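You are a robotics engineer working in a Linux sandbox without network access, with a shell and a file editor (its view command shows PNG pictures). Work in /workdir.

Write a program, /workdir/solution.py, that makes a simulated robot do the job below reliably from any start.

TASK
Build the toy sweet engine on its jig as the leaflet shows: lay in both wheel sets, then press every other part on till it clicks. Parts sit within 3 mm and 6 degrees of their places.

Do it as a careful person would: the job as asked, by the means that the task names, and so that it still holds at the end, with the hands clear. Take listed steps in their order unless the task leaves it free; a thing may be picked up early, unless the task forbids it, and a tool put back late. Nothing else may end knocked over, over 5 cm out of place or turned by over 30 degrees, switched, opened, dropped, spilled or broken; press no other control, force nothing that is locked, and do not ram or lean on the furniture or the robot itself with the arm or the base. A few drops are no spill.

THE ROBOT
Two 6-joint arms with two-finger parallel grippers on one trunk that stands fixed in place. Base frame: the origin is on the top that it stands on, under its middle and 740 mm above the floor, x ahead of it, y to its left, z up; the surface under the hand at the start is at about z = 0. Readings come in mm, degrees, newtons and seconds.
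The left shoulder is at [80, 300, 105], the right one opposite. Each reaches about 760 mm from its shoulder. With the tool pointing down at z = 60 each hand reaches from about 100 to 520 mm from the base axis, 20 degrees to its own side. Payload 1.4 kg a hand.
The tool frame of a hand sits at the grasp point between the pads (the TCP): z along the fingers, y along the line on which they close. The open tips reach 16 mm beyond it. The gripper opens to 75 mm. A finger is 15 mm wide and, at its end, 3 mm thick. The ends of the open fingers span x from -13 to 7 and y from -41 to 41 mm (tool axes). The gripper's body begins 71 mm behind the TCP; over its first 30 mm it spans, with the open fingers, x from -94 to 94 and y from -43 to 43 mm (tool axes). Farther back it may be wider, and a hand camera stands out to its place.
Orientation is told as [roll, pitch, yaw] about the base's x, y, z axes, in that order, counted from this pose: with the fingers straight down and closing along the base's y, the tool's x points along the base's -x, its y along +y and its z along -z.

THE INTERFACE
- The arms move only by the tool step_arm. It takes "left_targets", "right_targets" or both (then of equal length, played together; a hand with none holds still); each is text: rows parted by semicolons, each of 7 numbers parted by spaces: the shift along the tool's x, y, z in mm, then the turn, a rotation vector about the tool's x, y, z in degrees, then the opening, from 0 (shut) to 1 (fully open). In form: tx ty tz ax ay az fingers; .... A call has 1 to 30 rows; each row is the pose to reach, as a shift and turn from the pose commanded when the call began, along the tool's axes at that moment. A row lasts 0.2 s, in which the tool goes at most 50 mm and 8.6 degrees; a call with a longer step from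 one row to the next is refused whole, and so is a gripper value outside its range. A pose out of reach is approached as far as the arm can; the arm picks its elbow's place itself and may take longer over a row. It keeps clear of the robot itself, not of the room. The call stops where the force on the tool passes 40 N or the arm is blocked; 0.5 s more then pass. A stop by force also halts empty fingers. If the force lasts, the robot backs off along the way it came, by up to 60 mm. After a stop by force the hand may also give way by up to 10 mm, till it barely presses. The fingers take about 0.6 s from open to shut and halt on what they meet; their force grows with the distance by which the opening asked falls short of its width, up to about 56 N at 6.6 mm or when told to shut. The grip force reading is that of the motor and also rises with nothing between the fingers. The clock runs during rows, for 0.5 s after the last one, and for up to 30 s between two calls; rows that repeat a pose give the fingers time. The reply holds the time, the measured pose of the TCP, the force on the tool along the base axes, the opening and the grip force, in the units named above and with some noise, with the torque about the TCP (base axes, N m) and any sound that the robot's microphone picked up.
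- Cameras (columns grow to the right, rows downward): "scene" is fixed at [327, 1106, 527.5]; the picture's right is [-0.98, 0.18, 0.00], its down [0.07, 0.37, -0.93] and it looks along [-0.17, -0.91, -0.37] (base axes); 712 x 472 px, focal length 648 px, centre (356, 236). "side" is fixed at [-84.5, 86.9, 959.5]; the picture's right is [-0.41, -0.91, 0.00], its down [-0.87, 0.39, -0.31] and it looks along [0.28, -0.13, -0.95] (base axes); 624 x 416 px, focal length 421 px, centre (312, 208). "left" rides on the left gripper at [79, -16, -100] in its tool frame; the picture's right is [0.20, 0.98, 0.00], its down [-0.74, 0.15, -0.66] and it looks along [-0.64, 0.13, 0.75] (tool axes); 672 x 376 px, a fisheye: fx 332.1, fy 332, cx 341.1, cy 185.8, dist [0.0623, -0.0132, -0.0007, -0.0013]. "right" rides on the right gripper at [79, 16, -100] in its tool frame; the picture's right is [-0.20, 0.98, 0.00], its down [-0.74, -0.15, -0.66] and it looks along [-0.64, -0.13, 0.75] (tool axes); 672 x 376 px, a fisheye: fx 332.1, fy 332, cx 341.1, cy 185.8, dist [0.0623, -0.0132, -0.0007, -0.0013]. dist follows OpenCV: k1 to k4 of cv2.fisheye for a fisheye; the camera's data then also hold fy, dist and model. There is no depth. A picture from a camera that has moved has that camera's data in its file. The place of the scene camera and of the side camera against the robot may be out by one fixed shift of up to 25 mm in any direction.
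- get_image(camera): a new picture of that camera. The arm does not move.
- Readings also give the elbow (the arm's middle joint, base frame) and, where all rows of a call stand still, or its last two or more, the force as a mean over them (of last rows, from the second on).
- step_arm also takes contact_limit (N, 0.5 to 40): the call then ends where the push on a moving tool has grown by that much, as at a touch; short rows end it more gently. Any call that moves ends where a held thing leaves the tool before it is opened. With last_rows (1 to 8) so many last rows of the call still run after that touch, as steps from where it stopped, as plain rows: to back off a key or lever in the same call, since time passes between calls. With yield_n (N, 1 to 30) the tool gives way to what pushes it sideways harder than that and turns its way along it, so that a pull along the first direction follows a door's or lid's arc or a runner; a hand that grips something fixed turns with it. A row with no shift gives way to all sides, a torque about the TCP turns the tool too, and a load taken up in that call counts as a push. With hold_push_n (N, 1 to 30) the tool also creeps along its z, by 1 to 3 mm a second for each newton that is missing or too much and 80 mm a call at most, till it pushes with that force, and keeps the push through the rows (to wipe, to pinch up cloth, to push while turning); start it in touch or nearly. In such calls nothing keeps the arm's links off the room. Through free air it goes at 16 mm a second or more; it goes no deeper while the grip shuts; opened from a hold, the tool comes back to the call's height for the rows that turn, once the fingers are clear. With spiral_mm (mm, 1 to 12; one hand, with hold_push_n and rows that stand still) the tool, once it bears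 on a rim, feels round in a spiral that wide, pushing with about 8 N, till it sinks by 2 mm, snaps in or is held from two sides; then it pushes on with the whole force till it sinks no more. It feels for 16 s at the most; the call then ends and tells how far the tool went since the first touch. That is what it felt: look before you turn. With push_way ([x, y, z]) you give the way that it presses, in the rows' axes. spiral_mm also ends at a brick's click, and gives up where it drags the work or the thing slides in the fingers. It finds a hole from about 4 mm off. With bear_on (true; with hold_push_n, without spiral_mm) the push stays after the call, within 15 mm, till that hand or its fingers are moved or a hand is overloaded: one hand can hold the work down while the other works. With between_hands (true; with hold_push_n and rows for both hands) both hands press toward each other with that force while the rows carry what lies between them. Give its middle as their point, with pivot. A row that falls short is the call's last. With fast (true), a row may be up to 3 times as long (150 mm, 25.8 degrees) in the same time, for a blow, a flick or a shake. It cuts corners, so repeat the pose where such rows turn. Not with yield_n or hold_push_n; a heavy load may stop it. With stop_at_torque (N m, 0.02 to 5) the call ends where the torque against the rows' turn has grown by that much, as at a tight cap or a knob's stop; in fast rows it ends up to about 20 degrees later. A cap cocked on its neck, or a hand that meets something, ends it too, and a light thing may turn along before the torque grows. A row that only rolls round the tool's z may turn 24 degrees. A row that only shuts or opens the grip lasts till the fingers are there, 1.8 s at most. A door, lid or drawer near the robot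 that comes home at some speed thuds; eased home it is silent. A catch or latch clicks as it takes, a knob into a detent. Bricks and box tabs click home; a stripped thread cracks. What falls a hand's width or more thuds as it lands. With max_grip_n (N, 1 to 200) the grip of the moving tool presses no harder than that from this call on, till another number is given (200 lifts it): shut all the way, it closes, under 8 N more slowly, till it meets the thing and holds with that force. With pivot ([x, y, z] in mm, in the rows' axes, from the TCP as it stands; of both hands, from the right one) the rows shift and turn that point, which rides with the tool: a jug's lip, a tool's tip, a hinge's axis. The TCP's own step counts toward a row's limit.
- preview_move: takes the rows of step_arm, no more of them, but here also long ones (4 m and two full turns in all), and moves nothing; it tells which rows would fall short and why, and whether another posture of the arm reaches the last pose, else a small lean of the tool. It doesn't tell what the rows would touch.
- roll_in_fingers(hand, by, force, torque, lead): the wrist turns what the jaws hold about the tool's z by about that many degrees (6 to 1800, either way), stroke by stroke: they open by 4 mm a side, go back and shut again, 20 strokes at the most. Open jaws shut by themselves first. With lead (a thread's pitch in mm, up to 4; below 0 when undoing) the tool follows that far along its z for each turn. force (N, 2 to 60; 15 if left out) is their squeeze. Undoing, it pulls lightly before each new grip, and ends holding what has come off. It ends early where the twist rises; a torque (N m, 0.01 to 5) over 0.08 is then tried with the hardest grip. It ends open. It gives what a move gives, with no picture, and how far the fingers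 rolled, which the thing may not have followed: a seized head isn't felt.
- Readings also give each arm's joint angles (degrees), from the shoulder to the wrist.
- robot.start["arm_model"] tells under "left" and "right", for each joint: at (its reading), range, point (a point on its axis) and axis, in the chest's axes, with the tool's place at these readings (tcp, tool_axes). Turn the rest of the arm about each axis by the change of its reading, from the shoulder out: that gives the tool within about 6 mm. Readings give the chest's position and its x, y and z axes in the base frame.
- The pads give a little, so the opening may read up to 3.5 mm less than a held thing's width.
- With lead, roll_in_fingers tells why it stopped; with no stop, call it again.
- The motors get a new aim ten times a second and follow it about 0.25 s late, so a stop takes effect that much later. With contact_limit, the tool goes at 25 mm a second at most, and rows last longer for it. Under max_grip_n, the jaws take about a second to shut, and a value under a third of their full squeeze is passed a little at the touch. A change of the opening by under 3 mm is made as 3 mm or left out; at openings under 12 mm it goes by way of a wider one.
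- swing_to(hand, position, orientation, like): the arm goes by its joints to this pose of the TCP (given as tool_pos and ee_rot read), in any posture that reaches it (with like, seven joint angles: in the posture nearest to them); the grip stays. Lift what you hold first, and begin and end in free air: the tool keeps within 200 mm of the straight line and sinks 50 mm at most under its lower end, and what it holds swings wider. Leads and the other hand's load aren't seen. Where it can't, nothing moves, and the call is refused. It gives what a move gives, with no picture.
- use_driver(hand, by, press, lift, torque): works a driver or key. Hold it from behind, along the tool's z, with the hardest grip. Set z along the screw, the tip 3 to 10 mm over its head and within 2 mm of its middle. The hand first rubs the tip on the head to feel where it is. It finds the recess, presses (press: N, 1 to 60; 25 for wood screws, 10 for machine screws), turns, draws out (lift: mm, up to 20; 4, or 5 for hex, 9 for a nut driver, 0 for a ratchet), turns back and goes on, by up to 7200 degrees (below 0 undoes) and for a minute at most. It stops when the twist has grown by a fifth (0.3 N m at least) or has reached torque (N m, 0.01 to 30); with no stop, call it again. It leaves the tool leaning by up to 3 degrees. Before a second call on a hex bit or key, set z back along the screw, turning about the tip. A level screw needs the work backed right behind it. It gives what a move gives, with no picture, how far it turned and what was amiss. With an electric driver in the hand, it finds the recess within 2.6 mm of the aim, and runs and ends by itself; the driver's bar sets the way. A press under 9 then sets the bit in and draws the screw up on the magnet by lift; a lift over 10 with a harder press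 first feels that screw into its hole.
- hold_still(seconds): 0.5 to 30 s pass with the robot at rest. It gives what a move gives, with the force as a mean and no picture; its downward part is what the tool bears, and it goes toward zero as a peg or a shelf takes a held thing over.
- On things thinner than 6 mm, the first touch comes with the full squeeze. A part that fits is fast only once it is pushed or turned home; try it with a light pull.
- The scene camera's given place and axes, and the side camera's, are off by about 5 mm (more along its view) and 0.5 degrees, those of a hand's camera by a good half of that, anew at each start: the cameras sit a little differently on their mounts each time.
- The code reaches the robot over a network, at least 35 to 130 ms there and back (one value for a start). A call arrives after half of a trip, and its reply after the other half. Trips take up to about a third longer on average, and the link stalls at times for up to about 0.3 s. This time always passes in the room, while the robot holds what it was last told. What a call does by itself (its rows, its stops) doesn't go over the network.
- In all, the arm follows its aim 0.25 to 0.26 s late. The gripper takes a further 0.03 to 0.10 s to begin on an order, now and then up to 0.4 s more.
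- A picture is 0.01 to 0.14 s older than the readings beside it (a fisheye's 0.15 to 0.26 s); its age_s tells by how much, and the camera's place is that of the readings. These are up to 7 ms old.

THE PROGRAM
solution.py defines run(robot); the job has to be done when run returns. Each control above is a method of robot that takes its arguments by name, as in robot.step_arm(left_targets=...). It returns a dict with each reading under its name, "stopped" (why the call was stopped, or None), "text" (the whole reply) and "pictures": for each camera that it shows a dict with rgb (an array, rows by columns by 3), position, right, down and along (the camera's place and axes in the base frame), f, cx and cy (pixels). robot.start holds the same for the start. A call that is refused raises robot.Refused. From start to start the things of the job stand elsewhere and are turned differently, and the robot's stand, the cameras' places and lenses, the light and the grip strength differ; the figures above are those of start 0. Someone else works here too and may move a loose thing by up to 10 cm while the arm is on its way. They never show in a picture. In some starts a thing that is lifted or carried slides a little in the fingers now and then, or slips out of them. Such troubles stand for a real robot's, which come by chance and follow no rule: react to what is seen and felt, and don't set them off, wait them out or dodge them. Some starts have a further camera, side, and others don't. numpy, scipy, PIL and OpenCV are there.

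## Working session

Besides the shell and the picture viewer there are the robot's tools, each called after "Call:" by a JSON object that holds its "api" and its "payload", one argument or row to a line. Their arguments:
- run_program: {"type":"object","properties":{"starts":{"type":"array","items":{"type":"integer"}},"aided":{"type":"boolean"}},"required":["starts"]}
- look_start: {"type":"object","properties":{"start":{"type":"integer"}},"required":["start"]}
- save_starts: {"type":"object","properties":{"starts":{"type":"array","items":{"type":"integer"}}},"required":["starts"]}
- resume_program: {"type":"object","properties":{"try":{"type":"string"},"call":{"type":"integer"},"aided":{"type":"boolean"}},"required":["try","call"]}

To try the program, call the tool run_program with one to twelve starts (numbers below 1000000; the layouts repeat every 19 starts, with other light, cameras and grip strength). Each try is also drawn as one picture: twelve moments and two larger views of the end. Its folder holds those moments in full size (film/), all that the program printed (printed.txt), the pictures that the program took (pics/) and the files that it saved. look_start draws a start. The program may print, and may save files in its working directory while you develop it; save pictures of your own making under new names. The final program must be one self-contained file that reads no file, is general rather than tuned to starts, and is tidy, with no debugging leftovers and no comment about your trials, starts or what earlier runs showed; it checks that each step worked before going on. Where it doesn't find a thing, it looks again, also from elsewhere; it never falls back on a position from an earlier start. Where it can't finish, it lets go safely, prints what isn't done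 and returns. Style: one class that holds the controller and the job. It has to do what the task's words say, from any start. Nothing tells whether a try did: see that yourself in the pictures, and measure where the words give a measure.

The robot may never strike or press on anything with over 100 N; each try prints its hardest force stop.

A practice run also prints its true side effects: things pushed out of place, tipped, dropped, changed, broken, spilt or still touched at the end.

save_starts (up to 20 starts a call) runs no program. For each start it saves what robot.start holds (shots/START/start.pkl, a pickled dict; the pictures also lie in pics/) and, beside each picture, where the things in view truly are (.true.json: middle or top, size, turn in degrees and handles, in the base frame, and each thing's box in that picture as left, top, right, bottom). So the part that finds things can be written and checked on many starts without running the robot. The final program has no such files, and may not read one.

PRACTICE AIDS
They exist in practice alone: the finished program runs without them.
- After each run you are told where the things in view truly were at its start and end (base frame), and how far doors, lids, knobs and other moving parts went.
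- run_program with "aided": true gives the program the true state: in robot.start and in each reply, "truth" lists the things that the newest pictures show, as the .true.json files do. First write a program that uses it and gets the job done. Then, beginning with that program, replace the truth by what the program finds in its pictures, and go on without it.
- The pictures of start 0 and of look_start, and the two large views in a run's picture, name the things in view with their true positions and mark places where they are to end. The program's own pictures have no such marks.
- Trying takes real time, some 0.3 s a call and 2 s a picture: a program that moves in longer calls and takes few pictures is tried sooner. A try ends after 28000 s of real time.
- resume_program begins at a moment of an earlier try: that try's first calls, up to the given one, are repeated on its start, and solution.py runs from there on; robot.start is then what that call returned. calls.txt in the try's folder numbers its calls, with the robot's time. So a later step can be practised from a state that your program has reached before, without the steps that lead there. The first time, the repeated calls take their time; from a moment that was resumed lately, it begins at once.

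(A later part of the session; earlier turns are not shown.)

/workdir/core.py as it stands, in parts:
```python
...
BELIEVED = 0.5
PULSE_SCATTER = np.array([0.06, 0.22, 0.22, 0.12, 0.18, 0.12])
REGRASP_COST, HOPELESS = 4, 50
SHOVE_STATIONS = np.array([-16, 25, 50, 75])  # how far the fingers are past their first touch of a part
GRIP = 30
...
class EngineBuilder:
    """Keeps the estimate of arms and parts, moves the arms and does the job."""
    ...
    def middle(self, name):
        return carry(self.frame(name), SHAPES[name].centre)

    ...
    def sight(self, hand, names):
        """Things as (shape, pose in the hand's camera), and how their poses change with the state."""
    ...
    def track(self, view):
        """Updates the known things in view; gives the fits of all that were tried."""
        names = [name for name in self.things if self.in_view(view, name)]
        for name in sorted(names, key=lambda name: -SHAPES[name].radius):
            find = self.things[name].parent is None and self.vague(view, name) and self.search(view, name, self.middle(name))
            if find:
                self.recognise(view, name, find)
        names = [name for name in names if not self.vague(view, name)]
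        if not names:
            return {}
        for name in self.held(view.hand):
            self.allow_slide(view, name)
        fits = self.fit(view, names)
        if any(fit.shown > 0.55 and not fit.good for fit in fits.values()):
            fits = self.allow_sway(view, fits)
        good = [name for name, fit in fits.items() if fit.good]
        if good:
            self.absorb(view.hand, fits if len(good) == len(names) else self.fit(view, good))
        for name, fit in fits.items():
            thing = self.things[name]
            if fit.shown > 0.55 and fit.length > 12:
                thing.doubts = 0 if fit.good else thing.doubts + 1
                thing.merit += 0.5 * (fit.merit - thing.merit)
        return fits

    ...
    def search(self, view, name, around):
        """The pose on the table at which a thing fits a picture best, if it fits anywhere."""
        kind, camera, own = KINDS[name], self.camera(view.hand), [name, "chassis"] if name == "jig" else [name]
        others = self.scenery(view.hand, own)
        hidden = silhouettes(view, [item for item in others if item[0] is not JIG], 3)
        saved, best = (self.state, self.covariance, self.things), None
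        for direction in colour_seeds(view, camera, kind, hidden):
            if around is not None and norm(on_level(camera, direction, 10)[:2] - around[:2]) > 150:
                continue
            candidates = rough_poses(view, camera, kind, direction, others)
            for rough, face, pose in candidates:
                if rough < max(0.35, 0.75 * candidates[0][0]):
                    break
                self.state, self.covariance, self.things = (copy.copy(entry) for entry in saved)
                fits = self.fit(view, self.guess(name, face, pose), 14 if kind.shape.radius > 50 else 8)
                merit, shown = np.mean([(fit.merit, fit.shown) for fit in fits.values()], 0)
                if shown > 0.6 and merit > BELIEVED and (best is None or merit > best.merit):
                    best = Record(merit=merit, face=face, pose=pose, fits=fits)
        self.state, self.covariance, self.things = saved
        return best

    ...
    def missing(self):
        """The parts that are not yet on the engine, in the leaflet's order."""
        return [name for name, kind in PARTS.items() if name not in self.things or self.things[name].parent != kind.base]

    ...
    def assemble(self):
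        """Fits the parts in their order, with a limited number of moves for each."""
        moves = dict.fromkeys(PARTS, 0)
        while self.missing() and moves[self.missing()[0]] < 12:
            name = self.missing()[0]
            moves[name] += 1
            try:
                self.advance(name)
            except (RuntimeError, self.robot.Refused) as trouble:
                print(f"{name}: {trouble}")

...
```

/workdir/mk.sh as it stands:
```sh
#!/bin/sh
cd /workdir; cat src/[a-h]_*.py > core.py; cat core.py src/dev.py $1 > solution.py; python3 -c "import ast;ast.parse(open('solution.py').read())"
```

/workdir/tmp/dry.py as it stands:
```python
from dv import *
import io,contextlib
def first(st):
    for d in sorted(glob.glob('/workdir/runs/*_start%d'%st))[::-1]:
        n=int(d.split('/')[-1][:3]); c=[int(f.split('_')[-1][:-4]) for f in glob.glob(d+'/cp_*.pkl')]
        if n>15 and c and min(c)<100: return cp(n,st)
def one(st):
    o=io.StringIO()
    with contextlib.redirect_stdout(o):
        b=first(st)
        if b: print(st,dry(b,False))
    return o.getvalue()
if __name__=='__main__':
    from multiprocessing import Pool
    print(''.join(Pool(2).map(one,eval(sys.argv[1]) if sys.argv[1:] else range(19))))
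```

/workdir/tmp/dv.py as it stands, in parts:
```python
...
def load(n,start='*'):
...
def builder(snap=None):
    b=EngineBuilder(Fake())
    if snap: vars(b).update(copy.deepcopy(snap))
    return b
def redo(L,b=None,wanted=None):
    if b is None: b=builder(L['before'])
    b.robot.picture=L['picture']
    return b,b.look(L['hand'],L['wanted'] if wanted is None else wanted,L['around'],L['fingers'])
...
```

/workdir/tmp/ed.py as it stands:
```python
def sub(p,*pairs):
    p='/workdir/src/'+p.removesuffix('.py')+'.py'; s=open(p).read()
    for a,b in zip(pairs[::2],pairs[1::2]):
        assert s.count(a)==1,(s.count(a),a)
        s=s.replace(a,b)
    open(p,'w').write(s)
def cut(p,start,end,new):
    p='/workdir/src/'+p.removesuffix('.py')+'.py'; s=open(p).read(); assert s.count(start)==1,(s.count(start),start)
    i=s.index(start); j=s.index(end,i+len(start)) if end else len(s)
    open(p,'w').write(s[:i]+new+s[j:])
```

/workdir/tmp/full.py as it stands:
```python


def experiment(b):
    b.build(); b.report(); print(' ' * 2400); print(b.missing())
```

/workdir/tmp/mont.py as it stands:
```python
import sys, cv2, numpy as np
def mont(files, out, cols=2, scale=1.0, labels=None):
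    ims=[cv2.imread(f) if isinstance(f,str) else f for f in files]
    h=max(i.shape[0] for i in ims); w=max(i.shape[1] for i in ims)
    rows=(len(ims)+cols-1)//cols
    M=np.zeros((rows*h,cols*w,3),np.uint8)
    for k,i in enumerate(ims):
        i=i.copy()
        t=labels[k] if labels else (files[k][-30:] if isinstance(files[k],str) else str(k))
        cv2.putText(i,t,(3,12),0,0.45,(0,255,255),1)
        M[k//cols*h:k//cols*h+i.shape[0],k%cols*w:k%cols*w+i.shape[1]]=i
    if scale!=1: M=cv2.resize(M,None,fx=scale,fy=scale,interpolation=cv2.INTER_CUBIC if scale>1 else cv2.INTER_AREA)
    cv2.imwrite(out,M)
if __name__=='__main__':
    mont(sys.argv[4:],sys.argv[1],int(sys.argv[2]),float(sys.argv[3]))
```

```bash
cd /workdir && cat > tmp/p.py <<'E'
from ed import *
sub('e_belief','''                thing.doubts = 0 if fit.good else thing.doubts + 1
''','''                thing.doubts = 0 if fit.good or (fit.length < 30 and fit.borne_out > 0.75) else thing.doubts + 1
''')
sub('h_job','moves[self.missing()[0]] < 12','moves[self.missing()[0]] < MOVES_PER_PART')
sub('e_belief','REGRASP_COST, HOPELESS = 4, 50\n','REGRASP_COST, HOPELESS, MOVES_PER_PART = 4, 50, 16\n')
E
cd tmp && python3 p.py && cd .. && ./mk.sh tmp/full.py && cat > tmp/x.py <<'E'
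from dv import *
G=load(21,18)
old=EngineBuilder.fit
def fit(s,view,names,reach=None,without=()):
    r=old(s,view,names,reach,without)
    if names==['dome']: print('    reach',reach,'face',s.things['dome'].face,'merit %.2f'%r['dome'].merit,'found %.2f'%r['dome'].found,s.middle('dome'))
    return r
EngineBuilder.fit=fit
for n in (687,694,705):
    print(n); b,V=redo(G['at'][n])
    b=builder(G['at'][n]['before']); J=b.sight(V.hand,['dome'])[1][:3]; print(np.sqrt(np.diag(J@b.covariance@J.T)))
E
python3 tmp/x.py
```

```text
687
    reach 8 face 0 merit 0.54 found 0.39 [ 279.18 -172.35    9.48]
    reach 8 face 1 merit 0.51 found 0.36 [ 277.09 -171.16    7.53]
    reach 8 face 1 merit 0.41 found 0.25 [ 280.71 -173.24    7.53]
    reach 8 face 1 merit 0.30 found 0.26 [ 279.58 -171.74    7.53]
[1.38 1.48 1.18]
694
    reach None face 0 merit 0.16 found 0.09 [ 278.19 -171.67    9.5 ]
    reach None face 0 merit 0.65 found 0.50 [ 278.19 -171.67    9.5 ]
    reach 8 face 0 merit 0.70 found 0.56 [ 277.06 -170.65    9.48]
    reach 8 face 1 merit 0.70 found 0.57 [ 275.16 -169.42    7.53]
    reach 8 face 1 merit 0.55 found 0.36 [ 278.66 -171.43    7.53]
    reach 8 face 1 merit 0.34 found 0.27 [ 277.42 -169.94    7.53]
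[0.84 1.81 0.91]
705
    reach None face 1 merit 0.28 found 0.22 [ 275.04 -169.33    7.54]
    reach None face 1 merit 0.55 found 0.50 [ 275.04 -169.33    7.54]
    reach 8 face 0 merit 0.85 found 0.79 [ 273.3  -167.61    9.48]
    reach 8 face 1 merit 0.56 found 0.45 [ 271.72 -166.64    7.53]
    reach 8 face 1 merit 0.44 found 0.28 [ 275.81 -169.05    7.53]
[1.53 0.68 1.83]
```

```bash
cd /workdir && cat > tmp/p.py <<'E'
from ed import *
sub('e_belief','''        """The pose on the table at which a thing fits a picture best, if it fits anywhere."""
''','''        """The pose on the table at which a thing fits a picture best, if it fits anywhere; in a tie, on the same face as before."""
''','''        saved, best = (self.state, self.covariance, self.things), None
''','''        saved, best, old = (self.state, self.covariance, self.things), None, self.things.get(name)
''','''                if shown > 0.6 and merit > BELIEVED and (best is None or merit > best.merit):
                    best = Record(merit=merit, face=face, pose=pose, fits=fits)
''','''                rating = merit + 0.05 * (old is not None and not old.doubts and old.face == face)
                if shown > 0.6 and merit > BELIEVED and (best is None or rating > best.rating):
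                    best = Record(merit=merit, rating=rating, face=face, pose=pose, fits=fits)
''')
E
cd tmp && python3 p.py && cd .. && ./mk.sh tmp/full.py && python3 tmp/x.py | tail -3 && OMP_NUM_THREADS=1 python3 tmp/dry.py "[4,13]" && cp -r src tmp/src_v5
```

```text
    reach 8 face 1 merit 0.56 found 0.45 [ 271.72 -166.64    7.53]
    reach 8 face 1 merit 0.44 found 0.28 [ 275.81 -169.05    7.53]
[1.53 0.68 1.83]
  MISSING deck
  boiler        NONE
  roof          NONE
4 [1, 1, 1, 2, 3, 1, 3, 3]
13 [1, 1, 2, 2, 2, 3, 1, 2, 2]
```

Call:
{"api": "run_program", "payload": {
  "starts": [4,13,9,15,20,21,22,25,27,29,33,24],
  "aided": true
}}

```text
start 4: the program ran to its end; ended at 998 s after 740 calls; force stops 0; side effects: none; picture: runs/022_start4/film.png
truly, at the start (base frame, mm): wheel set middle [110.0, -101.0, 14.0], turned -119.0 degrees; wheel set middle [275.0, 2.0, 14.0], turned -129.0 degrees; engine deck middle [248.0, -500.0, 8.0], turned 166.0 degrees; sweet-filled boiler middle [170.0, -347.0, 15.0], turned 23.0 degrees; engine cab middle [330.0, -224.0, 16.0], turned -173.0 degrees; cab roof middle [68.0, -487.0, 7.0], turned 89.0 degrees; coal bunker middle [238.0, -406.0, 11.0], turned -96.0 degrees; engine chimney middle [327.0, -357.0, 9.0], turned -131.0 degrees; steam dome middle [291.0, -320.0, 8.0], turned -86.0 degrees; filling nozzle middle [381.0, 204.0, 20.0], turned -100.0 degrees; filling nozzle middle [426.0, 197.0, 20.0], turned -100.0 degrees; filling nozzle middle [335.0, 212.0, 20.0], turned -100.0 degrees; nozzle drying block middle [381.0, 204.0, 12.0], turned -10.0 degrees; filling nozzle middle [471.0, 189.0, 20.0], turned -100.0 degrees; powder stirrer middle [495.0, 357.0, 12.0], turned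 -100.0 degrees; filling nozzle middle [290.0, 219.0, 20.0], turned -100.0 degrees
truly, at the end (base frame, mm): wheel set middle [234.0, -162.0, 21.0], turned -100.0 degrees; wheel set middle [221.0, -240.0, 21.0], turned -101.0 degrees; engine deck middle [226.0, -201.0, 36.0], turned -100.0 degrees; sweet-filled boiler middle [232.0, -170.0, 60.0], turned -100.0 degrees; engine cab middle [222.0, -226.0, 63.0], turned -100.0 degrees; cab roof middle [222.0, -226.0, 90.0], turned -101.0 degrees; coal bunker middle [217.0, -256.0, 51.0], turned 81.0 degrees; engine chimney middle [235.0, -150.0, 90.0], turned -45.0 degrees; steam dome middle [230.0, -181.0, 86.0], turned -88.0 degrees; filling nozzle middle [290.0, 219.0, 20.0], turned -100.0 degrees; filling nozzle middle [335.0, 212.0, 20.0], turned -100.0 degrees; engine chassis middle [227.0, -194.0, 24.0], turned -100.0 degrees; filling nozzle middle [381.0, 204.0, 20.0], turned -100.0 degrees; nozzle drying block middle [381.0, 204.0, 12.0], turned -10.0 degrees; filling nozzle middle [426.0, 197.0, 20.0], turned -100.0 degrees; leaflet middle [528.0, -313.0, 133.0], turned -104.0 degrees
                                                                                                                                                                                                                                                                                                                                                                                                                                                                                                                                                                                                                                                                                                                                                                                                                                                                                                                                                                                                                                                                                                                                                                                                                                                                              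                                                                                                                                                                                                                                                                                                                                                                                                                                                                                                                                                                                                                                                                                                                                                                                                                                                                                                                                                                                                                                                                                                                               
[]
calls 740 pictures 209 real 1053s cpu 124s
NOTES ['#149 find deck', '#228 room deck', '#523 roof: it lies otherwise than planned', '#530 roof: it lies otherwise than planned'] []

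start 13: the program ran to its end; ended at 1067 s after 790 calls; force stops 0; side effects: none; picture: runs/022_start13/film.png
truly, at the start (base frame, mm): wheel set middle [139.0, -97.0, 14.0], turned -62.0 degrees; wheel set middle [193.0, -4.0, 14.0], turned -48.0 degrees; engine deck middle [329.0, 63.0, 8.0], turned 9.0 degrees; sweet-filled boiler middle [400.0, -415.0, 15.0], turned -92.0 degrees; engine cab middle [108.0, -454.0, 16.0], turned -92.0 degrees; cab roof middle [198.0, -277.0, 7.0], turned 177.0 degrees; coal bunker middle [317.0, -316.0, 11.0], turned 119.0 degrees; engine chimney middle [391.0, -215.0, 9.0], turned -67.0 degrees; steam dome middle [139.0, -214.0, 8.0], turned -37.0 degrees; filling nozzle middle [394.0, 284.0, 20.0], turned -82.0 degrees; filling nozzle middle [348.0, 278.0, 20.0], turned -82.0 degrees; filling nozzle middle [303.0, 271.0, 20.0], turned -82.0 degrees; leaflet middle [524.0, -228.0, 133.0], turned -82.0 degrees; nozzle drying block middle [303.0, 271.0, 12.0], turned 8.0 degrees; hopper lid middle [423.0, 172.0, 15.0], turned -82.0 degrees; filling nozzle middle [257.0, 265.0, 20.0], turned -82.0 degrees
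truly, at the end (base frame, mm): wheel set middle [272.0, -122.0, 21.0], turned -83.0 degrees; wheel set middle [283.0, -202.0, 21.0], turned -82.0 degrees; engine deck middle [278.0, -161.0, 36.0], turned -82.0 degrees; sweet-filled boiler middle [274.0, -131.0, 60.0], turned -82.0 degrees; engine cab middle [282.0, -186.0, 63.0], turned -81.0 degrees; cab roof middle [282.0, -186.0, 90.0], turned -81.0 degrees; coal bunker middle [286.0, -217.0, 51.0], turned -81.0 degrees; engine chimney middle [271.0, -110.0, 90.0], turned -97.0 degrees; steam dome middle [276.0, -141.0, 86.0], turned 46.0 degrees; filling nozzle middle [257.0, 265.0, 20.0], turned -82.0 degrees; filling nozzle middle [212.0, 258.0, 20.0], turned -82.0 degrees; filling nozzle middle [303.0, 271.0, 20.0], turned -82.0 degrees; filling nozzle middle [348.0, 278.0, 20.0], turned -82.0 degrees; nozzle drying block middle [303.0, 271.0, 12.0], turned 8.0 degrees; filling nozzle middle [394.0, 284.0, 20.0], turned -82.0 degrees; powder stirrer middle [366.0, 452.0, 12.0], turned -82.0 degrees
                                                                                                                                                                                                                                                                                                                                                                                                                                                                                                                                                                                                                                                                                                                                                                                                                                                                                                                                                                                                                                                                                                                                                                                                                                                                                                                                                                           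                                                                                                                                                                                                                                                                                                                                                                                                                                                                                                                                                                                                                                                                                                                                                                                                                                                                                                                                                                                                                                                                               
[]
calls 790 pictures 215 real 1154s cpu 129s
NOTES ['#313 room cab', '#559 room roof', '#713 dome: the fingers do not get round it'] []

start 9: the program ran to its end; ended at 954 s after 702 calls; force stops 0; side effects: none; picture: runs/022_start9/film.png
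truly, at the start (base frame, mm): wheel set middle [221.0, 199.0, 14.0], turned -82.0 degrees; wheel set middle [311.0, 214.0, 14.0], turned -108.0 degrees; engine deck middle [408.0, 28.0, 8.0], turned 93.0 degrees; sweet-filled boiler middle [249.0, -213.0, 15.0], turned -133.0 degrees; engine cab middle [164.0, -47.0, 16.0], turned 123.0 degrees; cab roof middle [377.0, -91.0, 7.0], turned 81.0 degrees; coal bunker middle [325.0, 89.0, 11.0], turned 67.0 degrees; engine chimney middle [118.0, -147.0, 9.0], turned -2.0 degrees; steam dome middle [164.0, 123.0, 8.0], turned -172.0 degrees; hopper lid middle [421.0, 344.0, 15.0], turned -86.0 degrees; straw magazine middle [279.0, 293.0, 32.0], turned 4.0 degrees; spill pan middle [283.0, 369.0, 9.0], turned 4.0 degrees; filling nozzle middle [399.0, 458.0, 20.0], turned -86.0 degrees; filling nozzle middle [353.0, 454.0, 20.0], turned -86.0 degrees; filling nozzle middle [307.0, 451.0, 20.0], turned -86.0 degrees; nozzle drying block middle [307.0, 451.0, 12.0], turned 4.0 degrees
truly, at the end (base frame, mm): wheel set middle [251.0, 61.0, 21.0], turned -85.0 degrees; wheel set middle [258.0, -19.0, 21.0], turned -85.0 degrees; engine deck middle [255.0, 21.0, 36.0], turned -86.0 degrees; sweet-filled boiler middle [253.0, 52.0, 60.0], turned -87.0 degrees; engine cab middle [256.0, -4.0, 63.0], turned -86.0 degrees; cab roof middle [256.0, -4.0, 90.0], turned 94.0 degrees; coal bunker middle [258.0, -35.0, 51.0], turned 94.0 degrees; engine chimney middle [252.0, 73.0, 90.0], turned 167.0 degrees; steam dome middle [254.0, 41.0, 86.0], turned -117.0 degrees; straw magazine middle [279.0, 293.0, 32.0], turned 4.0 degrees; filling nozzle middle [215.0, 444.0, 20.0], turned -86.0 degrees; filling nozzle middle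 [261.0, 447.0, 20.0], turned -86.0 degrees; spill pan middle [283.0, 369.0, 9.0], turned 4.0 degrees; filling nozzle middle [307.0, 451.0, 20.0], turned -86.0 degrees; nozzle drying block middle [307.0, 451.0, 12.0], turned 4.0 degrees; filling nozzle middle [353.0, 454.0, 20.0], turned -86.0 degrees
                                                                                                                                                                                                                                                                                                                                                                                                                                                                                                                                                                                                                                                                                                                                                                                                                                                                                                                                                                                                                                                                                                                                                                                                                                                                                                                                                                                                                                                                                                                                                                                                                                                                                                                                                                                                                                                                                                                                                                                                                                                                                                                                                                                 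                                                                                                                                                                                                         
[]
calls 702 pictures 188 real 1043s cpu 132s
NOTES ['#222 boiler: it is not where it was', '#224 find boiler', '#485 roof: it lies otherwise than planned', '#541 chimney: the way there is barred'] []

start 15: the program ran to its end; ended at 915 s after 704 calls; force stops 0; side effects: none; picture: runs/022_start15/film.png
truly, at the start (base frame, mm): wheel set middle [363.0, 189.0, 14.0], turned -106.0 degrees; wheel set middle [258.0, 286.0, 14.0], turned -101.0 degrees; engine deck middle [108.0, 118.0, 8.0], turned 171.0 degrees; sweet-filled boiler middle [303.0, -115.0, 15.0], turned -174.0 degrees; engine cab middle [358.0, -38.0, 16.0], turned -143.0 degrees; cab roof middle [202.0, -19.0, 7.0], turned -75.0 degrees; coal bunker middle [363.0, 41.0, 11.0], turned -97.0 degrees; engine chimney middle [155.0, -145.0, 9.0], turned -42.0 degrees; steam dome middle [292.0, -38.0, 8.0], turned -127.0 degrees; straw magazine middle [284.0, 416.0, 32.0], turned 2.0 degrees; hopper lid middle [428.0, 460.0, 15.0], turned -88.0 degrees; engine chassis middle [247.0, 152.0, 24.0], turned -88.0 degrees; spill pan middle [292.0, 491.0, 9.0], turned 2.0 degrees; leaflet middle [558.0, 53.0, 133.0], turned -82.0 degrees; filling nozzle middle [412.0, 575.0, 20.0], turned -88.0 degrees; filling nozzle middle [366.0, 573.0, 20.0], turned -88.0 degrees
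truly, at the end (base frame, mm): wheel set middle [246.0, 185.0, 21.0], turned -86.0 degrees; wheel set middle [248.0, 106.0, 21.0], turned -89.0 degrees; engine deck middle [247.0, 145.0, 36.0], turned -88.0 degrees; sweet-filled boiler middle [246.0, 176.0, 60.0], turned -89.0 degrees; engine cab middle [248.0, 120.0, 63.0], turned -88.0 degrees; cab roof middle [248.0, 120.0, 90.0], turned -88.0 degrees; coal bunker middle [249.0, 89.0, 51.0], turned -89.0 degrees; engine chimney middle [246.0, 197.0, 90.0], turned 111.0 degrees; steam dome middle [246.0, 165.0, 86.0], turned -68.0 degrees; straw magazine middle [284.0, 416.0, 32.0], turned 2.0 degrees; spill pan middle [292.0, 491.0, 9.0], turned 2.0 degrees; engine chassis middle [247.0, 152.0, 24.0], turned -88.0 degrees; filling nozzle middle [228.0, 570.0, 20.0], turned -88.0 degrees; filling nozzle middle [274.0, 571.0, 20.0], turned -88.0 degrees; hopper lid middle [428.0, 460.0, 15.0], turned -88.0 degrees; nozzle drying block middle [320.0, 572.0, 12.0], turned 2.0 degrees
                                                                                                                                                                                                                                                                                                                                                                                                                                                                                                                                                                                                                                                                                                                                                                                                                                                                                                                                                                                                                                                                                                                                                                                                                                                                                                                                                                                                  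                                                                                                                                                                                                                                                                                                                                                                                                                                                                                                                                                                                                                                                                                                                                                                                                                                                                                                                                                                                                                                                                                          
[]
calls 704 pictures 187 real 1004s cpu 118s
NOTES ['#398 bunker: it lies otherwise than planned'] []

start 20: the program ran to its end; ended at 1230 s after 887 calls; force stops 0; side effects: none; picture: runs/022_start20/film.png
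truly, at the start (base frame, mm): wheel set middle [122.0, 94.0, 14.0], turned -59.0 degrees; wheel set middle [376.0, 29.0, 14.0], turned -114.0 degrees; engine deck middle [383.0, -88.0, 8.0], turned -111.0 degrees; sweet-filled boiler middle [480.0, -247.0, 15.0], turned -145.0 degrees; engine cab middle [99.0, 18.0, 16.0], turned 70.0 degrees; cab roof middle [156.0, -66.0, 7.0], turned -144.0 degrees; coal bunker middle [278.0, -229.0, 11.0], turned 41.0 degrees; engine chimney middle [157.0, -159.0, 9.0], turned -125.0 degrees; steam dome middle [308.0, -155.0, 8.0], turned -1.0 degrees; hopper lid middle [396.0, 315.0, 15.0], turned -79.0 degrees; filling nozzle middle [362.0, 426.0, 20.0], turned -79.0 degrees; straw magazine middle [261.0, 249.0, 32.0], turned 11.0 degrees; filling nozzle middle [317.0, 417.0, 20.0], turned -79.0 degrees; spill pan middle [257.0, 324.0, 9.0], turned 11.0 degrees; filling nozzle middle [271.0, 409.0, 20.0], turned -79.0 degrees; nozzle drying block middle [271.0, 409.0, 12.0], turned 11.0 degrees
truly, at the end (base frame, mm): wheel set middle [275.0, -64.0, 21.0], turned -80.0 degrees; wheel set middle [259.0, 15.0, 21.0], turned -79.0 degrees; engine deck middle [266.0, -25.0, 36.0], turned -79.0 degrees; sweet-filled boiler middle [260.0, 6.0, 60.0], turned -79.0 degrees; engine cab middle [271.0, -49.0, 63.0], turned 101.0 degrees; cab roof middle [271.0, -49.0, 90.0], turned 101.0 degrees; coal bunker middle [276.0, -80.0, 51.0], turned 101.0 degrees; engine chimney middle [256.0, 26.0, 90.0], turned 155.0 degrees; steam dome middle [262.0, -5.0, 86.0], turned 156.0 degrees; filling nozzle middle [226.0, 400.0, 20.0], turned -79.0 degrees; filling nozzle middle [271.0, 409.0, 20.0], turned -79.0 degrees; filling nozzle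 middle [181.0, 392.0, 20.0], turned -79.0 degrees; filling nozzle middle [317.0, 417.0, 20.0], turned -79.0 degrees; spill pan middle [257.0, 324.0, 9.0], turned 11.0 degrees; nozzle drying block middle [271.0, 409.0, 12.0], turned 11.0 degrees; straw magazine middle [261.0, 249.0, 32.0], turned 11.0 degrees
                                                                                                                                                                                                                                                                                                                                                                                                                                                                                                                                                                                                                                                                                                                                                                                                                                                                                                                                                                                                                                                                                                                                                                                                                                                                                                                                                                                                                                                                                                                                                                                                                                                                                                                                                                                                                                                                                                                                                                                                                                                                                                                                                                         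                                                                                                                                                                                                                                      
[]
calls 887 pictures 240 real 1352s cpu 161s
NOTES ['#517 bunker: the way there is barred', '#610 roof: it lies otherwise than planned', '#665 chimney: the fingers missed it'] []

start 21: the program ran to its end; ended at 1095 s after 808 calls; force stops 0; side effects: none; picture: runs/022_start21/film.png
truly, at the start (base frame, mm): wheel set middle [159.0, 190.0, 14.0], turned -93.0 degrees; wheel set middle [285.0, 221.0, 14.0], turned -91.0 degrees; engine deck middle [389.0, -10.0, 8.0], turned -75.0 degrees; sweet-filled boiler middle [385.0, -175.0, 15.0], turned 121.0 degrees; engine cab middle [170.0, -148.0, 16.0], turned 80.0 degrees; cab roof middle [256.0, -206.0, 7.0], turned -111.0 degrees; coal bunker middle [397.0, 94.0, 11.0], turned -174.0 degrees; engine chimney middle [163.0, 97.0, 9.0], turned -116.0 degrees; steam dome middle [291.0, -149.0, 8.0], turned 0.0 degrees; hopper lid middle [414.0, 340.0, 15.0], turned -89.0 degrees; straw magazine middle [269.0, 298.0, 32.0], turned 1.0 degrees; spill pan middle [278.0, 373.0, 9.0], turned 1.0 degrees; filling nozzle middle [399.0, 454.0, 20.0], turned -89.0 degrees; filling nozzle middle [353.0, 454.0, 20.0], turned -89.0 degrees; filling nozzle middle [307.0, 453.0, 20.0], turned -89.0 degrees; nozzle drying block middle [307.0, 453.0, 12.0], turned 1.0 degrees
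truly, at the end (base frame, mm): wheel set middle [227.0, 68.0, 21.0], turned -89.0 degrees; wheel set middle [228.0, -12.0, 21.0], turned -90.0 degrees; engine deck middle [228.0, 27.0, 36.0], turned -89.0 degrees; sweet-filled boiler middle [228.0, 58.0, 60.0], turned -89.0 degrees; engine cab middle [228.0, 2.0, 63.0], turned -89.0 degrees; cab roof middle [228.0, 2.0, 90.0], turned -90.0 degrees; coal bunker middle [229.0, -29.0, 51.0], turned 92.0 degrees; engine chimney middle [227.0, 79.0, 90.0], turned 171.0 degrees; steam dome middle [228.0, 47.0, 86.0], turned 129.0 degrees; straw magazine middle [269.0, 298.0, 32.0], turned 1.0 degrees; filling nozzle middle [261.0, 453.0, 20.0], turned -89.0 degrees; filling nozzle middle [215.0, 452.0, 20.0], turned -89.0 degrees; nozzle drying block middle [307.0, 453.0, 12.0], turned 1.0 degrees; hopper lid middle [414.0, 340.0, 15.0], turned -89.0 degrees; engine chassis middle [228.0, 34.0, 24.0], turned -89.0 degrees; powder stirrer middle [392.0, 624.0, 12.0], turned -89.0 degrees
                                                                                                                                                                                                                                                                                                                                                                                                                                                                                                                                                                                                                                                                                                                                                                                                                                                                                                                                                                                                                                                                                                                                                                                                                                                                                                                                                                                                    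                                                                                                                                                                                                                                                                                                                                                                                                                                                                                                                                                                                                                                                                                                                                                                                                                                                                                                                                                                                        
[]
calls 808 pictures 213 real 1196s cpu 149s
NOTES ['#322 cab: it lies otherwise than planned', '#342 cab: the way there is barred', '#349 cab: it lies otherwise than planned', '#682 find dome'] []

start 22: the program ran to its end; ended at 1174 s after 892 calls; force stops 0; side effects: none; picture: runs/022_start22/film.png
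truly, at the start (base frame, mm): wheel set middle [134.0, 138.0, 14.0], turned -122.0 degrees; wheel set middle [253.0, 185.0, 14.0], turned -113.0 degrees; engine deck middle [360.0, -50.0, 8.0], turned 64.0 degrees; sweet-filled boiler middle [321.0, -327.0, 15.0], turned 11.0 degrees; engine cab middle [269.0, -139.0, 16.0], turned 114.0 degrees; cab roof middle [182.0, -191.0, 7.0], turned 62.0 degrees; coal bunker middle [99.0, 37.0, 11.0], turned 167.0 degrees; engine chimney middle [215.0, -326.0, 9.0], turned 21.0 degrees; steam dome middle [388.0, 169.0, 8.0], turned -13.0 degrees; hopper lid middle [414.0, 336.0, 15.0], turned -87.0 degrees; straw magazine middle [272.0, 287.0, 32.0], turned 3.0 degrees; spill pan middle [278.0, 363.0, 9.0], turned 3.0 degrees; filling nozzle middle [394.0, 450.0, 20.0], turned -87.0 degrees; filling nozzle middle [349.0, 447.0, 20.0], turned -87.0 degrees; filling nozzle middle [303.0, 444.0, 20.0], turned -87.0 degrees; nozzle drying block middle [303.0, 444.0, 12.0], turned 3.0 degrees
truly, at the end (base frame, mm): wheel set middle [240.0, 56.0, 21.0], turned -86.0 degrees; wheel set middle [245.0, -24.0, 21.0], turned -86.0 degrees; engine deck middle [243.0, 15.0, 36.0], turned -87.0 degrees; sweet-filled boiler middle [242.0, 46.0, 60.0], turned -88.0 degrees; engine cab middle [245.0, -10.0, 63.0], turned 94.0 degrees; cab roof middle [245.0, -10.0, 90.0], turned 93.0 degrees; coal bunker middle [246.0, -41.0, 51.0], turned 93.0 degrees; engine chimney middle [241.0, 67.0, 90.0], turned 174.0 degrees; steam dome middle [242.0, 35.0, 86.0], turned 115.0 degrees; straw magazine middle [272.0, 287.0, 32.0], turned 3.0 degrees; spill pan middle [278.0, 363.0, 9.0], turned 3.0 degrees; nozzle drying block middle [303.0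, 444.0, 12.0], turned 3.0 degrees; hopper lid middle [414.0, 336.0, 15.0], turned -87.0 degrees; powder stirrer middle [380.0, 619.0, 12.0], turned -87.0 degrees; engine chassis middle [243.0, 22.0, 24.0], turned -87.0 degrees
                                                                                                                                                                                                                                                                                                                                                                                                                                                                                                                                                                                                                                                                                                                                                                                                                                                                                                                                                                                                                                                                                                                                                                                                                                                                                                                                                                                                                                                                                                                                                                                                                                                                                                                                                                                                                                                                                                                                                                                                                                                                                                                                                                                                                                                            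                                                      
[]
calls 892 pictures 241 real 1234s cpu 148s
NOTES ['#441 bunker: it has left the fingers', '#443 find bunker', '#543 bunker: it lies otherwise than planned', '#621 find roof', '#786 dome: it lies otherwise than planned'] ['#440 stopped in row 10 (left hand): the held ']

start 25: the program ran to its end; ended at 2284 s after 1724 calls; force stops 0; side effects: none; picture: runs/022_start25/film.png
truly, at the start (base frame, mm): wheel set middle [337.0, 123.0, 14.0], turned -107.0 degrees; wheel set middle [246.0, 221.0, 14.0], turned -86.0 degrees; engine deck middle [379.0, 13.0, 8.0], turned -72.0 degrees; sweet-filled boiler middle [265.0, -194.0, 15.0], turned 21.0 degrees; engine cab middle [266.0, -113.0, 16.0], turned 180.0 degrees; cab roof middle [109.0, 26.0, 7.0], turned 131.0 degrees; coal bunker middle [389.0, -285.0, 11.0], turned -78.0 degrees; engine chimney middle [122.0, -174.0, 9.0], turned -112.0 degrees; steam dome middle [408.0, 183.0, 8.0], turned -125.0 degrees; hopper lid middle [396.0, 343.0, 15.0], turned -85.0 degrees; straw magazine middle [255.0, 290.0, 32.0], turned 5.0 degrees; filling nozzle middle [372.0, 456.0, 20.0], turned -85.0 degrees; spill pan middle [258.0, 365.0, 9.0], turned 5.0 degrees; filling nozzle middle [326.0, 452.0, 20.0], turned -85.0 degrees; filling nozzle middle [280.0, 448.0, 20.0], turned -85.0 degrees; nozzle drying block middle [280.0, 448.0, 12.0], turned 5.0 degrees
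truly, at the end (base frame, mm): wheel set middle [234.0, 57.0, 28.0], turned -92.0 degrees; wheel set middle [240.0, -22.0, 28.0], turned -89.0 degrees; engine deck middle [242.0, 18.0, 40.0], turned -87.0 degrees; sweet-filled boiler middle [252.0, 49.0, 62.0], turned -86.0 degrees; engine cab middle [256.0, -7.0, 65.0], turned -87.0 degrees; cab roof middle [269.0, -6.0, 89.0], turned 93.0 degrees; coal bunker middle [253.0, -38.0, 54.0], turned -87.0 degrees; engine chimney middle [132.0, -129.0, 9.0], turned 64.0 degrees; steam dome middle [408.0, 183.0, 8.0], turned -125.0 degrees; straw magazine middle [255.0, 290.0, 32.0], turned 5.0 degrees; hopper lid middle [396.0, 343.0, 15.0], turned -85.0 degrees; engine chassis middle [237.0, 24.0, 30.0], turned -86.0 degrees
                                                                                                                                                                                                                                                                                                                                                                                                                                                                                                                                                                                                                                                                                                                                                                                                                                                                                                                                                                                                                                                                                                                                                                                                                                                                                                                                                                                                                                                                                                                                                                                                                                                                            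                                                                                                                                                                                                                                                                                                                                                                                     
['chimney', 'dome']
calls 1724 pictures 419 real 2484s cpu 332s
NOTES ['#456 roof: it lies otherwise than planned', '#521 chimney: the fingers missed it', '#539 TILT', '#546 chimney: the fingers missed it', '#622 chimney: it has shifted in the fingers', '#904 chimney: it does not go home', '#1097 chimney: it does not go home', '#1322 chimney: it does not go home', '#1387 chimney: it has shifted in the fingers', '#1557 chimney: it has shifted in the fingers', '#1679 chimney: it has shifted in the fingers'] []

start 27: the program ran to its end; ended at 972 s after 729 calls; force stops 0; side effects: none; picture: runs/022_start27/film.png
truly, at the start (base frame, mm): wheel set middle [230.0, 135.0, 14.0], turned -69.0 degrees; wheel set middle [361.0, 44.0, 14.0], turned -76.0 degrees; engine deck middle [108.0, -52.0, 8.0], turned 109.0 degrees; sweet-filled boiler middle [334.0, -243.0, 15.0], turned 7.0 degrees; engine cab middle [151.0, 122.0, 16.0], turned -172.0 degrees; cab roof middle [391.0, -357.0, 7.0], turned 131.0 degrees; coal bunker middle [337.0, -121.0, 11.0], turned -133.0 degrees; engine chimney middle [232.0, -245.0, 9.0], turned 121.0 degrees; steam dome middle [121.0, -168.0, 8.0], turned -65.0 degrees; hopper lid middle [414.0, 257.0, 15.0], turned -88.0 degrees; filling nozzle middle [396.0, 371.0, 20.0], turned -88.0 degrees; filling nozzle middle [350.0, 370.0,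 20.0], turned -88.0 degrees; filling nozzle middle [304.0, 368.0, 20.0], turned -88.0 degrees; nozzle drying block middle [304.0, 368.0, 12.0], turned 2.0 degrees; spill pan middle [277.0, 287.0, 9.0], turned 2.0 degrees; straw magazine middle [270.0, 211.0, 32.0], turned 2.0 degrees
truly, at the end (base frame, mm): wheel set middle [237.0, -100.0, 21.0], turned -88.0 degrees; wheel set middle [235.0, -20.0, 21.0], turned -88.0 degrees; engine deck middle [236.0, -60.0, 36.0], turned -88.0 degrees; sweet-filled boiler middle [235.0, -29.0, 60.0], turned -88.0 degrees; engine cab middle [237.0, -85.0, 63.0], turned -88.0 degrees; cab roof middle [237.0, -85.0, 90.0], turned -87.0 degrees; coal bunker middle [238.0, -116.0, 51.0], turned 94.0 degrees; engine chimney middle [235.0, -8.0, 90.0], turned 44.0 degrees; steam dome middle [236.0, -40.0, 86.0], turned 68.0 degrees; spill pan middle [277.0, 287.0, 9.0], turned 2.0 degrees; straw magazine middle [270.0, 211.0, 32.0], turned 2.0 degrees; hopper lid middle [414.0, 257.0, 15.0], turned -88.0 degrees; powder stirrer middle [385.0, 541.0, 12.0], turned -88.0 degrees; engine chassis middle [236.0, -53.0, 24.0], turned -88.0 degrees
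                                                                                                                                                                                                                                                                                                                                                                                                                                                                                                                                                                                                                                                                                                                                                                                                                                                                                                                                                                                                                                                                                                                                                                                                                                                                                                                                                                                                                                                                                                                                                                                                                                                                                                                                                                                                                                                                                                                                                                                                                                                                                                                                                                                                                                                                                                                                                                                                                                                                                              
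[]
calls 729 pictures 200 real 1108s cpu 129s
NOTES ['#505 roof: it lies otherwise than planned'] []

start 29: the program ran to its end; ended at 882 s after 676 calls; force stops 0; side effects: none; picture: runs/022_start29/film.png
truly, at the start (base frame, mm): wheel set middle [339.0, 29.0, 14.0], turned -75.0 degrees; wheel set middle [315.0, 151.0, 14.0], turned -68.0 degrees; engine deck middle [123.0, -108.0, 8.0], turned -115.0 degrees; sweet-filled boiler middle [332.0, -126.0, 15.0], turned -178.0 degrees; engine cab middle [254.0, -176.0, 16.0], turned 52.0 degrees; cab roof middle [231.0, -377.0, 7.0], turned -119.0 degrees; coal bunker middle [408.0, -144.0, 11.0], turned 94.0 degrees; engine chimney middle [375.0, -52.0, 9.0], turned 116.0 degrees; steam dome middle [399.0, 206.0, 8.0], turned -153.0 degrees; hopper lid middle [399.0, 320.0, 15.0], turned -83.0 degrees; filling nozzle middle [372.0, 432.0, 20.0], turned -83.0 degrees; straw magazine middle [260.0, 262.0, 32.0], turned 7.0 degrees; filling nozzle middle [326.0, 426.0, 20.0], turned -83.0 degrees; spill pan middle [261.0, 338.0, 9.0], turned 7.0 degrees; filling nozzle middle [281.0, 421.0, 20.0], turned -83.0 degrees; nozzle drying block middle [281.0, 421.0, 12.0], turned 7.0 degrees
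truly, at the end (base frame, mm): wheel set middle [243.0, 29.0, 21.0], turned -83.0 degrees; wheel set middle [254.0, -51.0, 21.0], turned -82.0 degrees; engine deck middle [249.0, -12.0, 36.0], turned -83.0 degrees; sweet-filled boiler middle [245.0, 19.0, 60.0], turned -82.0 degrees; engine cab middle [252.0, -37.0, 63.0], turned -82.0 degrees; cab roof middle [252.0, -37.0, 90.0], turned -83.0 degrees; coal bunker middle [256.0, -67.0, 51.0], turned -82.0 degrees; engine chimney middle [242.0, 40.0, 90.0], turned 127.0 degrees; steam dome middle [246.0, 8.0, 86.0], turned -117.0 degrees; straw magazine middle [260.0, 262.0, 32.0], turned 7.0 degrees; filling nozzle middle [326.0, 426.0, 20.0], turned -83.0 degrees; spill pan middle [261.0, 338.0, 9.0], turned 7.0 degrees; nozzle drying block middle [281.0, 421.0, 12.0], turned 7.0 degrees; filling nozzle middle [372.0, 432.0, 20.0], turned -83.0 degrees; hopper lid middle [399.0, 320.0, 15.0], turned -83.0 degrees; powder stirrer middle [347.0, 600.0, 12.0], turned -83.0 degrees
2 ]
                                                                                                                                                                                                                                                                                                                                                                                                                                                                                                                                                                                                                                                                                                                                                                                                                                                                                                                                                                                                                                                                                                                                                                                                                                                                                                                                                                                                 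                                                                                                                                                                                                                                                                                                                                                                                                                                                                                                                                                                                                                                                                                                                                                                                                                                                                                                                                                                                                                                                                                               
[]
calls 676 pictures 179 real 988s cpu 112s
NOTES ['#396 bunker: the way there is barred'] []

start 33: the program ran to its end; ended at 1125 s after 868 calls; force stops 0; side effects: none; picture: runs/022_start33/film.png
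truly, at the start (base frame, mm): wheel set middle [127.0, 163.0, 14.0], turned -85.0 degrees; wheel set middle [266.0, 196.0, 14.0], turned -72.0 degrees; engine deck middle [353.0, 52.0, 8.0], turned 85.0 degrees; sweet-filled boiler middle [110.0, -7.0, 15.0], turned -52.0 degrees; engine cab middle [241.0, -324.0, 16.0], turned 164.0 degrees; cab roof middle [244.0, -229.0, 7.0], turned 102.0 degrees; coal bunker middle [51.0, -128.0, 11.0], turned -11.0 degrees; engine chimney middle [130.0, -165.0, 9.0], turned 2.0 degrees; steam dome middle [369.0, 189.0, 8.0], turned 144.0 degrees; hopper lid middle [418.0, 318.0, 15.0], turned -90.0 degrees; straw magazine middle [273.0, 278.0, 32.0], turned 0.0 degrees; filling nozzle middle [405.0, 433.0, 20.0], turned -90.0 degrees; spill pan middle [283.0, 353.0, 9.0], turned 0.0 degrees; filling nozzle middle [359.0, 433.0, 20.0], turned -90.0 degrees; filling nozzle middle [313.0, 433.0, 20.0], turned -90.0 degrees; nozzle drying block middle [313.0, 433.0, 12.0], turned 0.0 degrees
truly, at the end (base frame, mm): wheel set middle [230.0, 47.0, 21.0], turned -90.0 degrees; wheel set middle [229.0, -33.0, 21.0], turned -91.0 degrees; engine deck middle [229.0, 8.0, 36.0], turned -91.0 degrees; sweet-filled boiler middle [229.0, 39.0, 60.0], turned -90.0 degrees; engine cab middle [229.0, -17.0, 63.0], turned 90.0 degrees; cab roof middle [229.0, -17.0, 90.0], turned 90.0 degrees; coal bunker middle [229.0, -48.0, 51.0], turned -91.0 degrees; engine chimney middle [230.0, 60.0, 90.0], turned -120.0 degrees; steam dome middle [229.0, 28.0, 86.0], turned 107.0 degrees; filling nozzle middle [221.0, 433.0, 20.0], turned -90.0 degrees; filling nozzle middle [267.0, 433.0, 20.0], turned -90.0 degrees; straw magazine middle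 [273.0, 278.0, 32.0], turned 0.0 degrees; filling nozzle middle [313.0, 433.0, 20.0], turned -90.0 degrees; spill pan middle [283.0, 353.0, 9.0], turned 0.0 degrees; nozzle drying block middle [313.0, 433.0, 12.0], turned 0.0 degrees; hopper lid middle [418.0, 318.0, 15.0], turned -90.0 degrees
                                                                                                                                                                                                                                                                                                                                                                                                                                                                                                                                                                                                                                                                                                                                                                                                                                                                                                                                                                                                                                                                                                                                                                                                                                                                                                                                                                                                                                                                                                                                                                                                                                                                                                                                                                                                                                                                                                                                                                                                                                                                                                                                                                                       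                                                                                                                                                                                                               
[]
calls 868 pictures 229 real 1265s cpu 157s
NOTES ['#538 bunker: it lies otherwise than planned', '#685 chimney: the way there is barred', '#762 dome: it lies otherwise than planned'] []

start 24: the program ran to its end; ended at 950 s after 722 calls; force stops 0; side effects: none; picture: runs/022_start24/film.png
truly, at the start (base frame, mm): wheel set middle [139.0, 111.0, 14.0], turned -118.0 degrees; wheel set middle [218.0, 205.0, 14.0], turned -65.0 degrees; engine deck middle [417.0, -98.0, 8.0], turned 92.0 degrees; sweet-filled boiler middle [283.0, -83.0, 15.0], turned -17.0 degrees; engine cab middle [249.0, -253.0, 16.0], turned 16.0 degrees; cab roof middle [127.0, -169.0, 7.0], turned 139.0 degrees; coal bunker middle [376.0, 56.0, 11.0], turned 82.0 degrees; engine chimney middle [276.0, -141.0, 9.0], turned 60.0 degrees; steam dome middle [404.0, 211.0, 8.0], turned -127.0 degrees; hopper lid middle [430.0, 350.0, 15.0], turned -90.0 degrees; straw magazine middle [284.0, 311.0, 32.0], turned 0.0 degrees; spill pan middle [295.0, 386.0, 9.0], turned 0.0 degrees; filling nozzle middle [417.0, 465.0, 20.0], turned -90.0 degrees; filling nozzle middle [371.0, 465.0, 20.0], turned -90.0 degrees; filling nozzle middle [325.0, 465.0, 20.0], turned -90.0 degrees; nozzle drying block middle [325.0, 465.0, 12.0], turned 0.0 degrees
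truly, at the end (base frame, mm): wheel set middle [237.0, 82.0, 21.0], turned -90.0 degrees; wheel set middle [237.0, 2.0, 21.0], turned -90.0 degrees; engine deck middle [237.0, 41.0, 36.0], turned -91.0 degrees; sweet-filled boiler middle [238.0, 72.0, 60.0], turned -91.0 degrees; engine cab middle [237.0, 16.0, 63.0], turned -90.0 degrees; cab roof middle [237.0, 16.0, 90.0], turned 89.0 degrees; coal bunker middle [236.0, -15.0, 51.0], turned 89.0 degrees; engine chimney middle [238.0, 93.0, 90.0], turned 176.0 degrees; steam dome middle [238.0, 61.0, 86.0], turned 62.0 degrees; straw magazine middle [284.0, 311.0, 32.0], turned 0.0 degrees; filling nozzle middle [233.0, 466.0, 20.0], turned -90.0 degrees; filling nozzle middle [279.0, 466.0, 20.0], turned -90.0 degrees; spill pan middle [295.0, 386.0, 9.0], turned 0.0 degrees; filling nozzle middle [325.0, 465.0, 20.0], turned -90.0 degrees; nozzle drying block middle [325.0, 465.0, 12.0], turned 0.0 degrees; filling nozzle middle [371.0, 465.0, 20.0], turned -90.0 degrees
                                                                                                                                                                                                                                                                                                                                                                                                                                                                                                                                                                                                                                                                                                                                                                                                                                                                                                                                                                                                                                                                                                                                                                                                                                                                                                                                                                                                         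                                                                                                                                                                                                                                                                                                                                                                                                                                                                                                                                                                                                                                                                                                                                                                                                                                                                                                                                                                                                                                     
[]
calls 722 pictures 183 real 1031s cpu 124s
NOTES ['#455 roof: the way there is barred', '#463 room roof', '#489 shove roof', '#504 find roof'] []
```

```bash
cd /workdir; sed -n '/advance chimney/,$p' runs/022_start25/printed.txt | cut -c1-220 | head -60
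```

```text
== checkpoint advance chimney call 501 real 794s
  PLAN chimney face 1 2.4s ('right', 'w', 14, 'tilt 50', 'pick tilt 31', 'to face', 0, array([ 128., -130.,    1.]), 'cost 7.6')
  look 137 #509 r 0.3s chimn:0.92 jig:0.00(0.0) | new []
  look 138 #511 r 0.0s chimn:0.88 | new []
  look 139 #513 r 0.0s chimn:0.92 | new []
   settle [  0.45  -0.93 -11.41  -0.71   0.35   0.01] -> [-0.44  0.15  0.46  3.78 -1.89  0.6 ] in 6
   MISHAP #521 chimney: the fingers missed it
      TRUE engine chimney [122.0, -174.0, 9.0] -112.0 81
chimney: the fingers missed it
== checkpoint advance chimney call 523 real 824s
  PLAN chimney face 1 2.5s ('left', 'w', 14, 'tilt 45', 'pick tilt 36', 'to face', 0, array([ 128., -130.,    1.]), 'cost 8.4')
   #527 preview: left hand would fall short: row 18 (row 18: the arm would meet the robot's body; short by 12.0 mm and 0.0 degrees; no clear posture reaches the last pose from h
   #528 preview: left hand would fall short: row 18 (row 18: the arm would meet the robot's body; short by 4.0 mm and 0.0 degrees; no clear posture reaches the last pose from he
  PLAN chimney face 1 2.5s ('left', 'w', 21, 'tilt 60', 'pick tilt 21', 'to face', 0, array([ 127., -130.,    1.]), 'cost 8.6')
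   #529 preview: left hand would fall short: row 17 (row 17: the arm would meet the robot's body; short by 8.0 mm and 0.0 degrees; no clear posture reaches the last pose from he
  PLAN chimney face 1 2.5s ('right', 'w', 21, 'tilt 75', 'pick tilt 6', 'to face', 1, array([ 199., -189.,    7.]), 'cost 9.9')
   #531 preview: right hand would fall short: row 14, 15 (row 14: the arm would meet the robot's body; short by 6.0 mm and 0.0 degrees; no clear posture reaches the last pose fr
   #532 preview: right hand would fall short: row 15 (row 15: the arm would meet the robot's body; short by 6.0 mm and 0.0 degrees; no clear posture reaches the last pose from h
  PLAN chimney face 1 2.4s ('left', 'w', 21, 'tilt 75', 'pick tilt 6', 'to face', 1, array([ 143., -130.,    7.]), 'cost 10.1')
   #533 preview: left hand would fall short: row 14, 15, 16, 17, 18 (row 14: the arm would meet the robot's body; short by 8.0 mm and 0.0 degrees; no clear posture reaches the l
   #534 preview: left hand would fall short: row 14, 15, 16, 17, 18 (row 14: the arm would meet the robot's body; short by 8.0 mm and 0.0 degrees; no clear posture reaches the l
  PLAN chimney face 1 2.5s ('right', 'w', 14, 'tilt 50', 'pick tilt 31', 'to face', 0, array([ 128., -130.,    1.]), 'cost 10.6')
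  look 140 #539 r 0.2s chimn:0.90 | new []
  look 141 #541 r 0.0s chimn:0.91 | new []
  look 142 #543 r 0.0s chimn:0.76 | new []
   settle [-0.42 -0.57 -1.27  0.16  0.15  0.03] -> [-0.52 -0.2  -0.63  0.39  0.13 -0.25] in 1
   MISHAP #546 chimney: the fingers missed it
      TRUE engine chimney [119.0, -174.0, 9.0] -177.0 80
chimney: the fingers missed it
== checkpoint advance chimney call 548 real 865s
  PLAN chimney face 1 2.5s ('left', 'w', 21, 'tilt 60', 'pick tilt 21', 'to face', 0, array([ 127., -130.,    1.]), 'cost 11.6')
   #552 preview: left hand would fall short: row 17 (row 17: the arm would meet the robot's body; short by 11.0 mm and 0.0 degrees; no clear posture reaches the last pose from h
  PLAN chimney face 1 2.5s ('right', 'w', 21, 'tilt 50', 'pick tilt 31', 'to face', 0, array([ 130., -130.,    0.]), 'cost 13.0')
  look 143 #559 r 0.2s chimn:0.89 jig:0.00(0.0) | new []
  look 144 #561 r 0.1s chimn:0.89 jig:0.00(0.0) | new []
  look 145 #563 r 0.1s chimn:0.82 | new []
   settle [ 0.72  1.07 -0.62  0.17  0.32  0.45] -> [ 0.76  0.47 -0.34 -0.17  0.17  0.3 ] in 1
  look 146 #566 r 0.1s chimn:0.88 | new []
  look 147 #568 r 0.1s chimn:0.92 jig:0.00(0.0) | new []
   #568 in hand [-0.33 -0.3  -0.05 -0.    0.19 -0.43] gap 20.1 29.1
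  look 148 #571 r 0.9s boile:0.18(0.2) cab:0.04 bunke:0.09 roof:0.02 chimn:0.83 jig:0.75 chass:0.66(0.4) deck:0.06(0.5) front:0.02(0.4) dome:0.74 rear :0.10(0.4) | new []
  look 149 #572 r 0.8s boile:0.12(0.2) cab:0.05 bunke:0.23 roof:0.14 chimn:0.84 jig:0.28 chass:0.15(0.4) deck:0.17(0.5) front:0.09(0.4) dome:0.15 rear :0.12(0.4) | new []
   settle [ 1.13  0.63 -0.85  0.61 -1.1   0.24] -> [-0.79  0.07 -0.49  0.12  0.07 -0.71] in 1
  look 150 #579 r 1.1s boile:0.15(0.2) cab:0.05(0.5) bunke:0.12 roof:0.07 chimn:0.87 jig:0.67 chass:0.51(0.4) deck:0.08(0.5) front:0.05(0.4) dome:0.60 rear :0.11(0.4) | new []
   #579 put True face 0 [ 131.78 -131.27   13.34]
      TRUE engine chimney [134.0, -133.0, 14.0] -81.0 0
== checkpoint advance chimney call 579 real 908s
  PLAN chimney face 0 0.2s ('left', 'w', 21, 'tilt 0', 'pick tilt 0', 'to face', None, array([229.,  69.,  77.]), 'cost 0.2')
  look 151 #590 l 0.1s chimn:0.87 | new []
  look 152 #592 l 0.1s chimn:0.87 jig:0.00(0.0) | new []
   settle [ 2.11  3.73 -1.35  0.59 -0.16  0.16] -> [-1.64 -1.08 -1.22 -0.43 -0.27 -0.35] in 1
  look 153 #595 l 0.1s chimn:0.86 jig:0.00(0.0) | new []
   settle [-2.59 -1.28 -0.16 -0.17  0.06 -0.37] -> [-0.41  0.46  0.1   0.24  0.04 -0.02] in 3
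  look 154 #600 l 0.1s chimn:0.87 jig:0.00(0.0) | new []
  look 155 #602 l 0.1s chimn:0.86 | new []
   #602 in hand [ 1.85 -0.04 -0.36  0.32 -0.48 -0.01] gap 19.8 29.6
== checkpoint seat chimney call 602 real 927s
  look 156 #605 l 0.8s boile:0.09 cab:0.02(0.3) bunke:0.00(0.2) roof:0.07 chimn:0.76 jig:0.85(0.5) chass:0.40(0.2) deck:0.05(0.2) front:0.25(0.4) rear :0.15(0.4) | new []
  look 157 #607 l 0.8s boile:0.09 cab:0.02(0.3) bunke:0.00(0.2) roof:0.05 chimn:0.64 jig:0.85(0.5) chass:0.35(0.1) deck:0.08(0.2) front:0.22(0.4) rear :0.21(0.4) | new []
   settle [-1.89  1.15 -0.08 -0.83 -0.13 -0.21] -> [-0.09 -0.23 -0.06 -0.71 -0.24 -3.1 ] in 2
```

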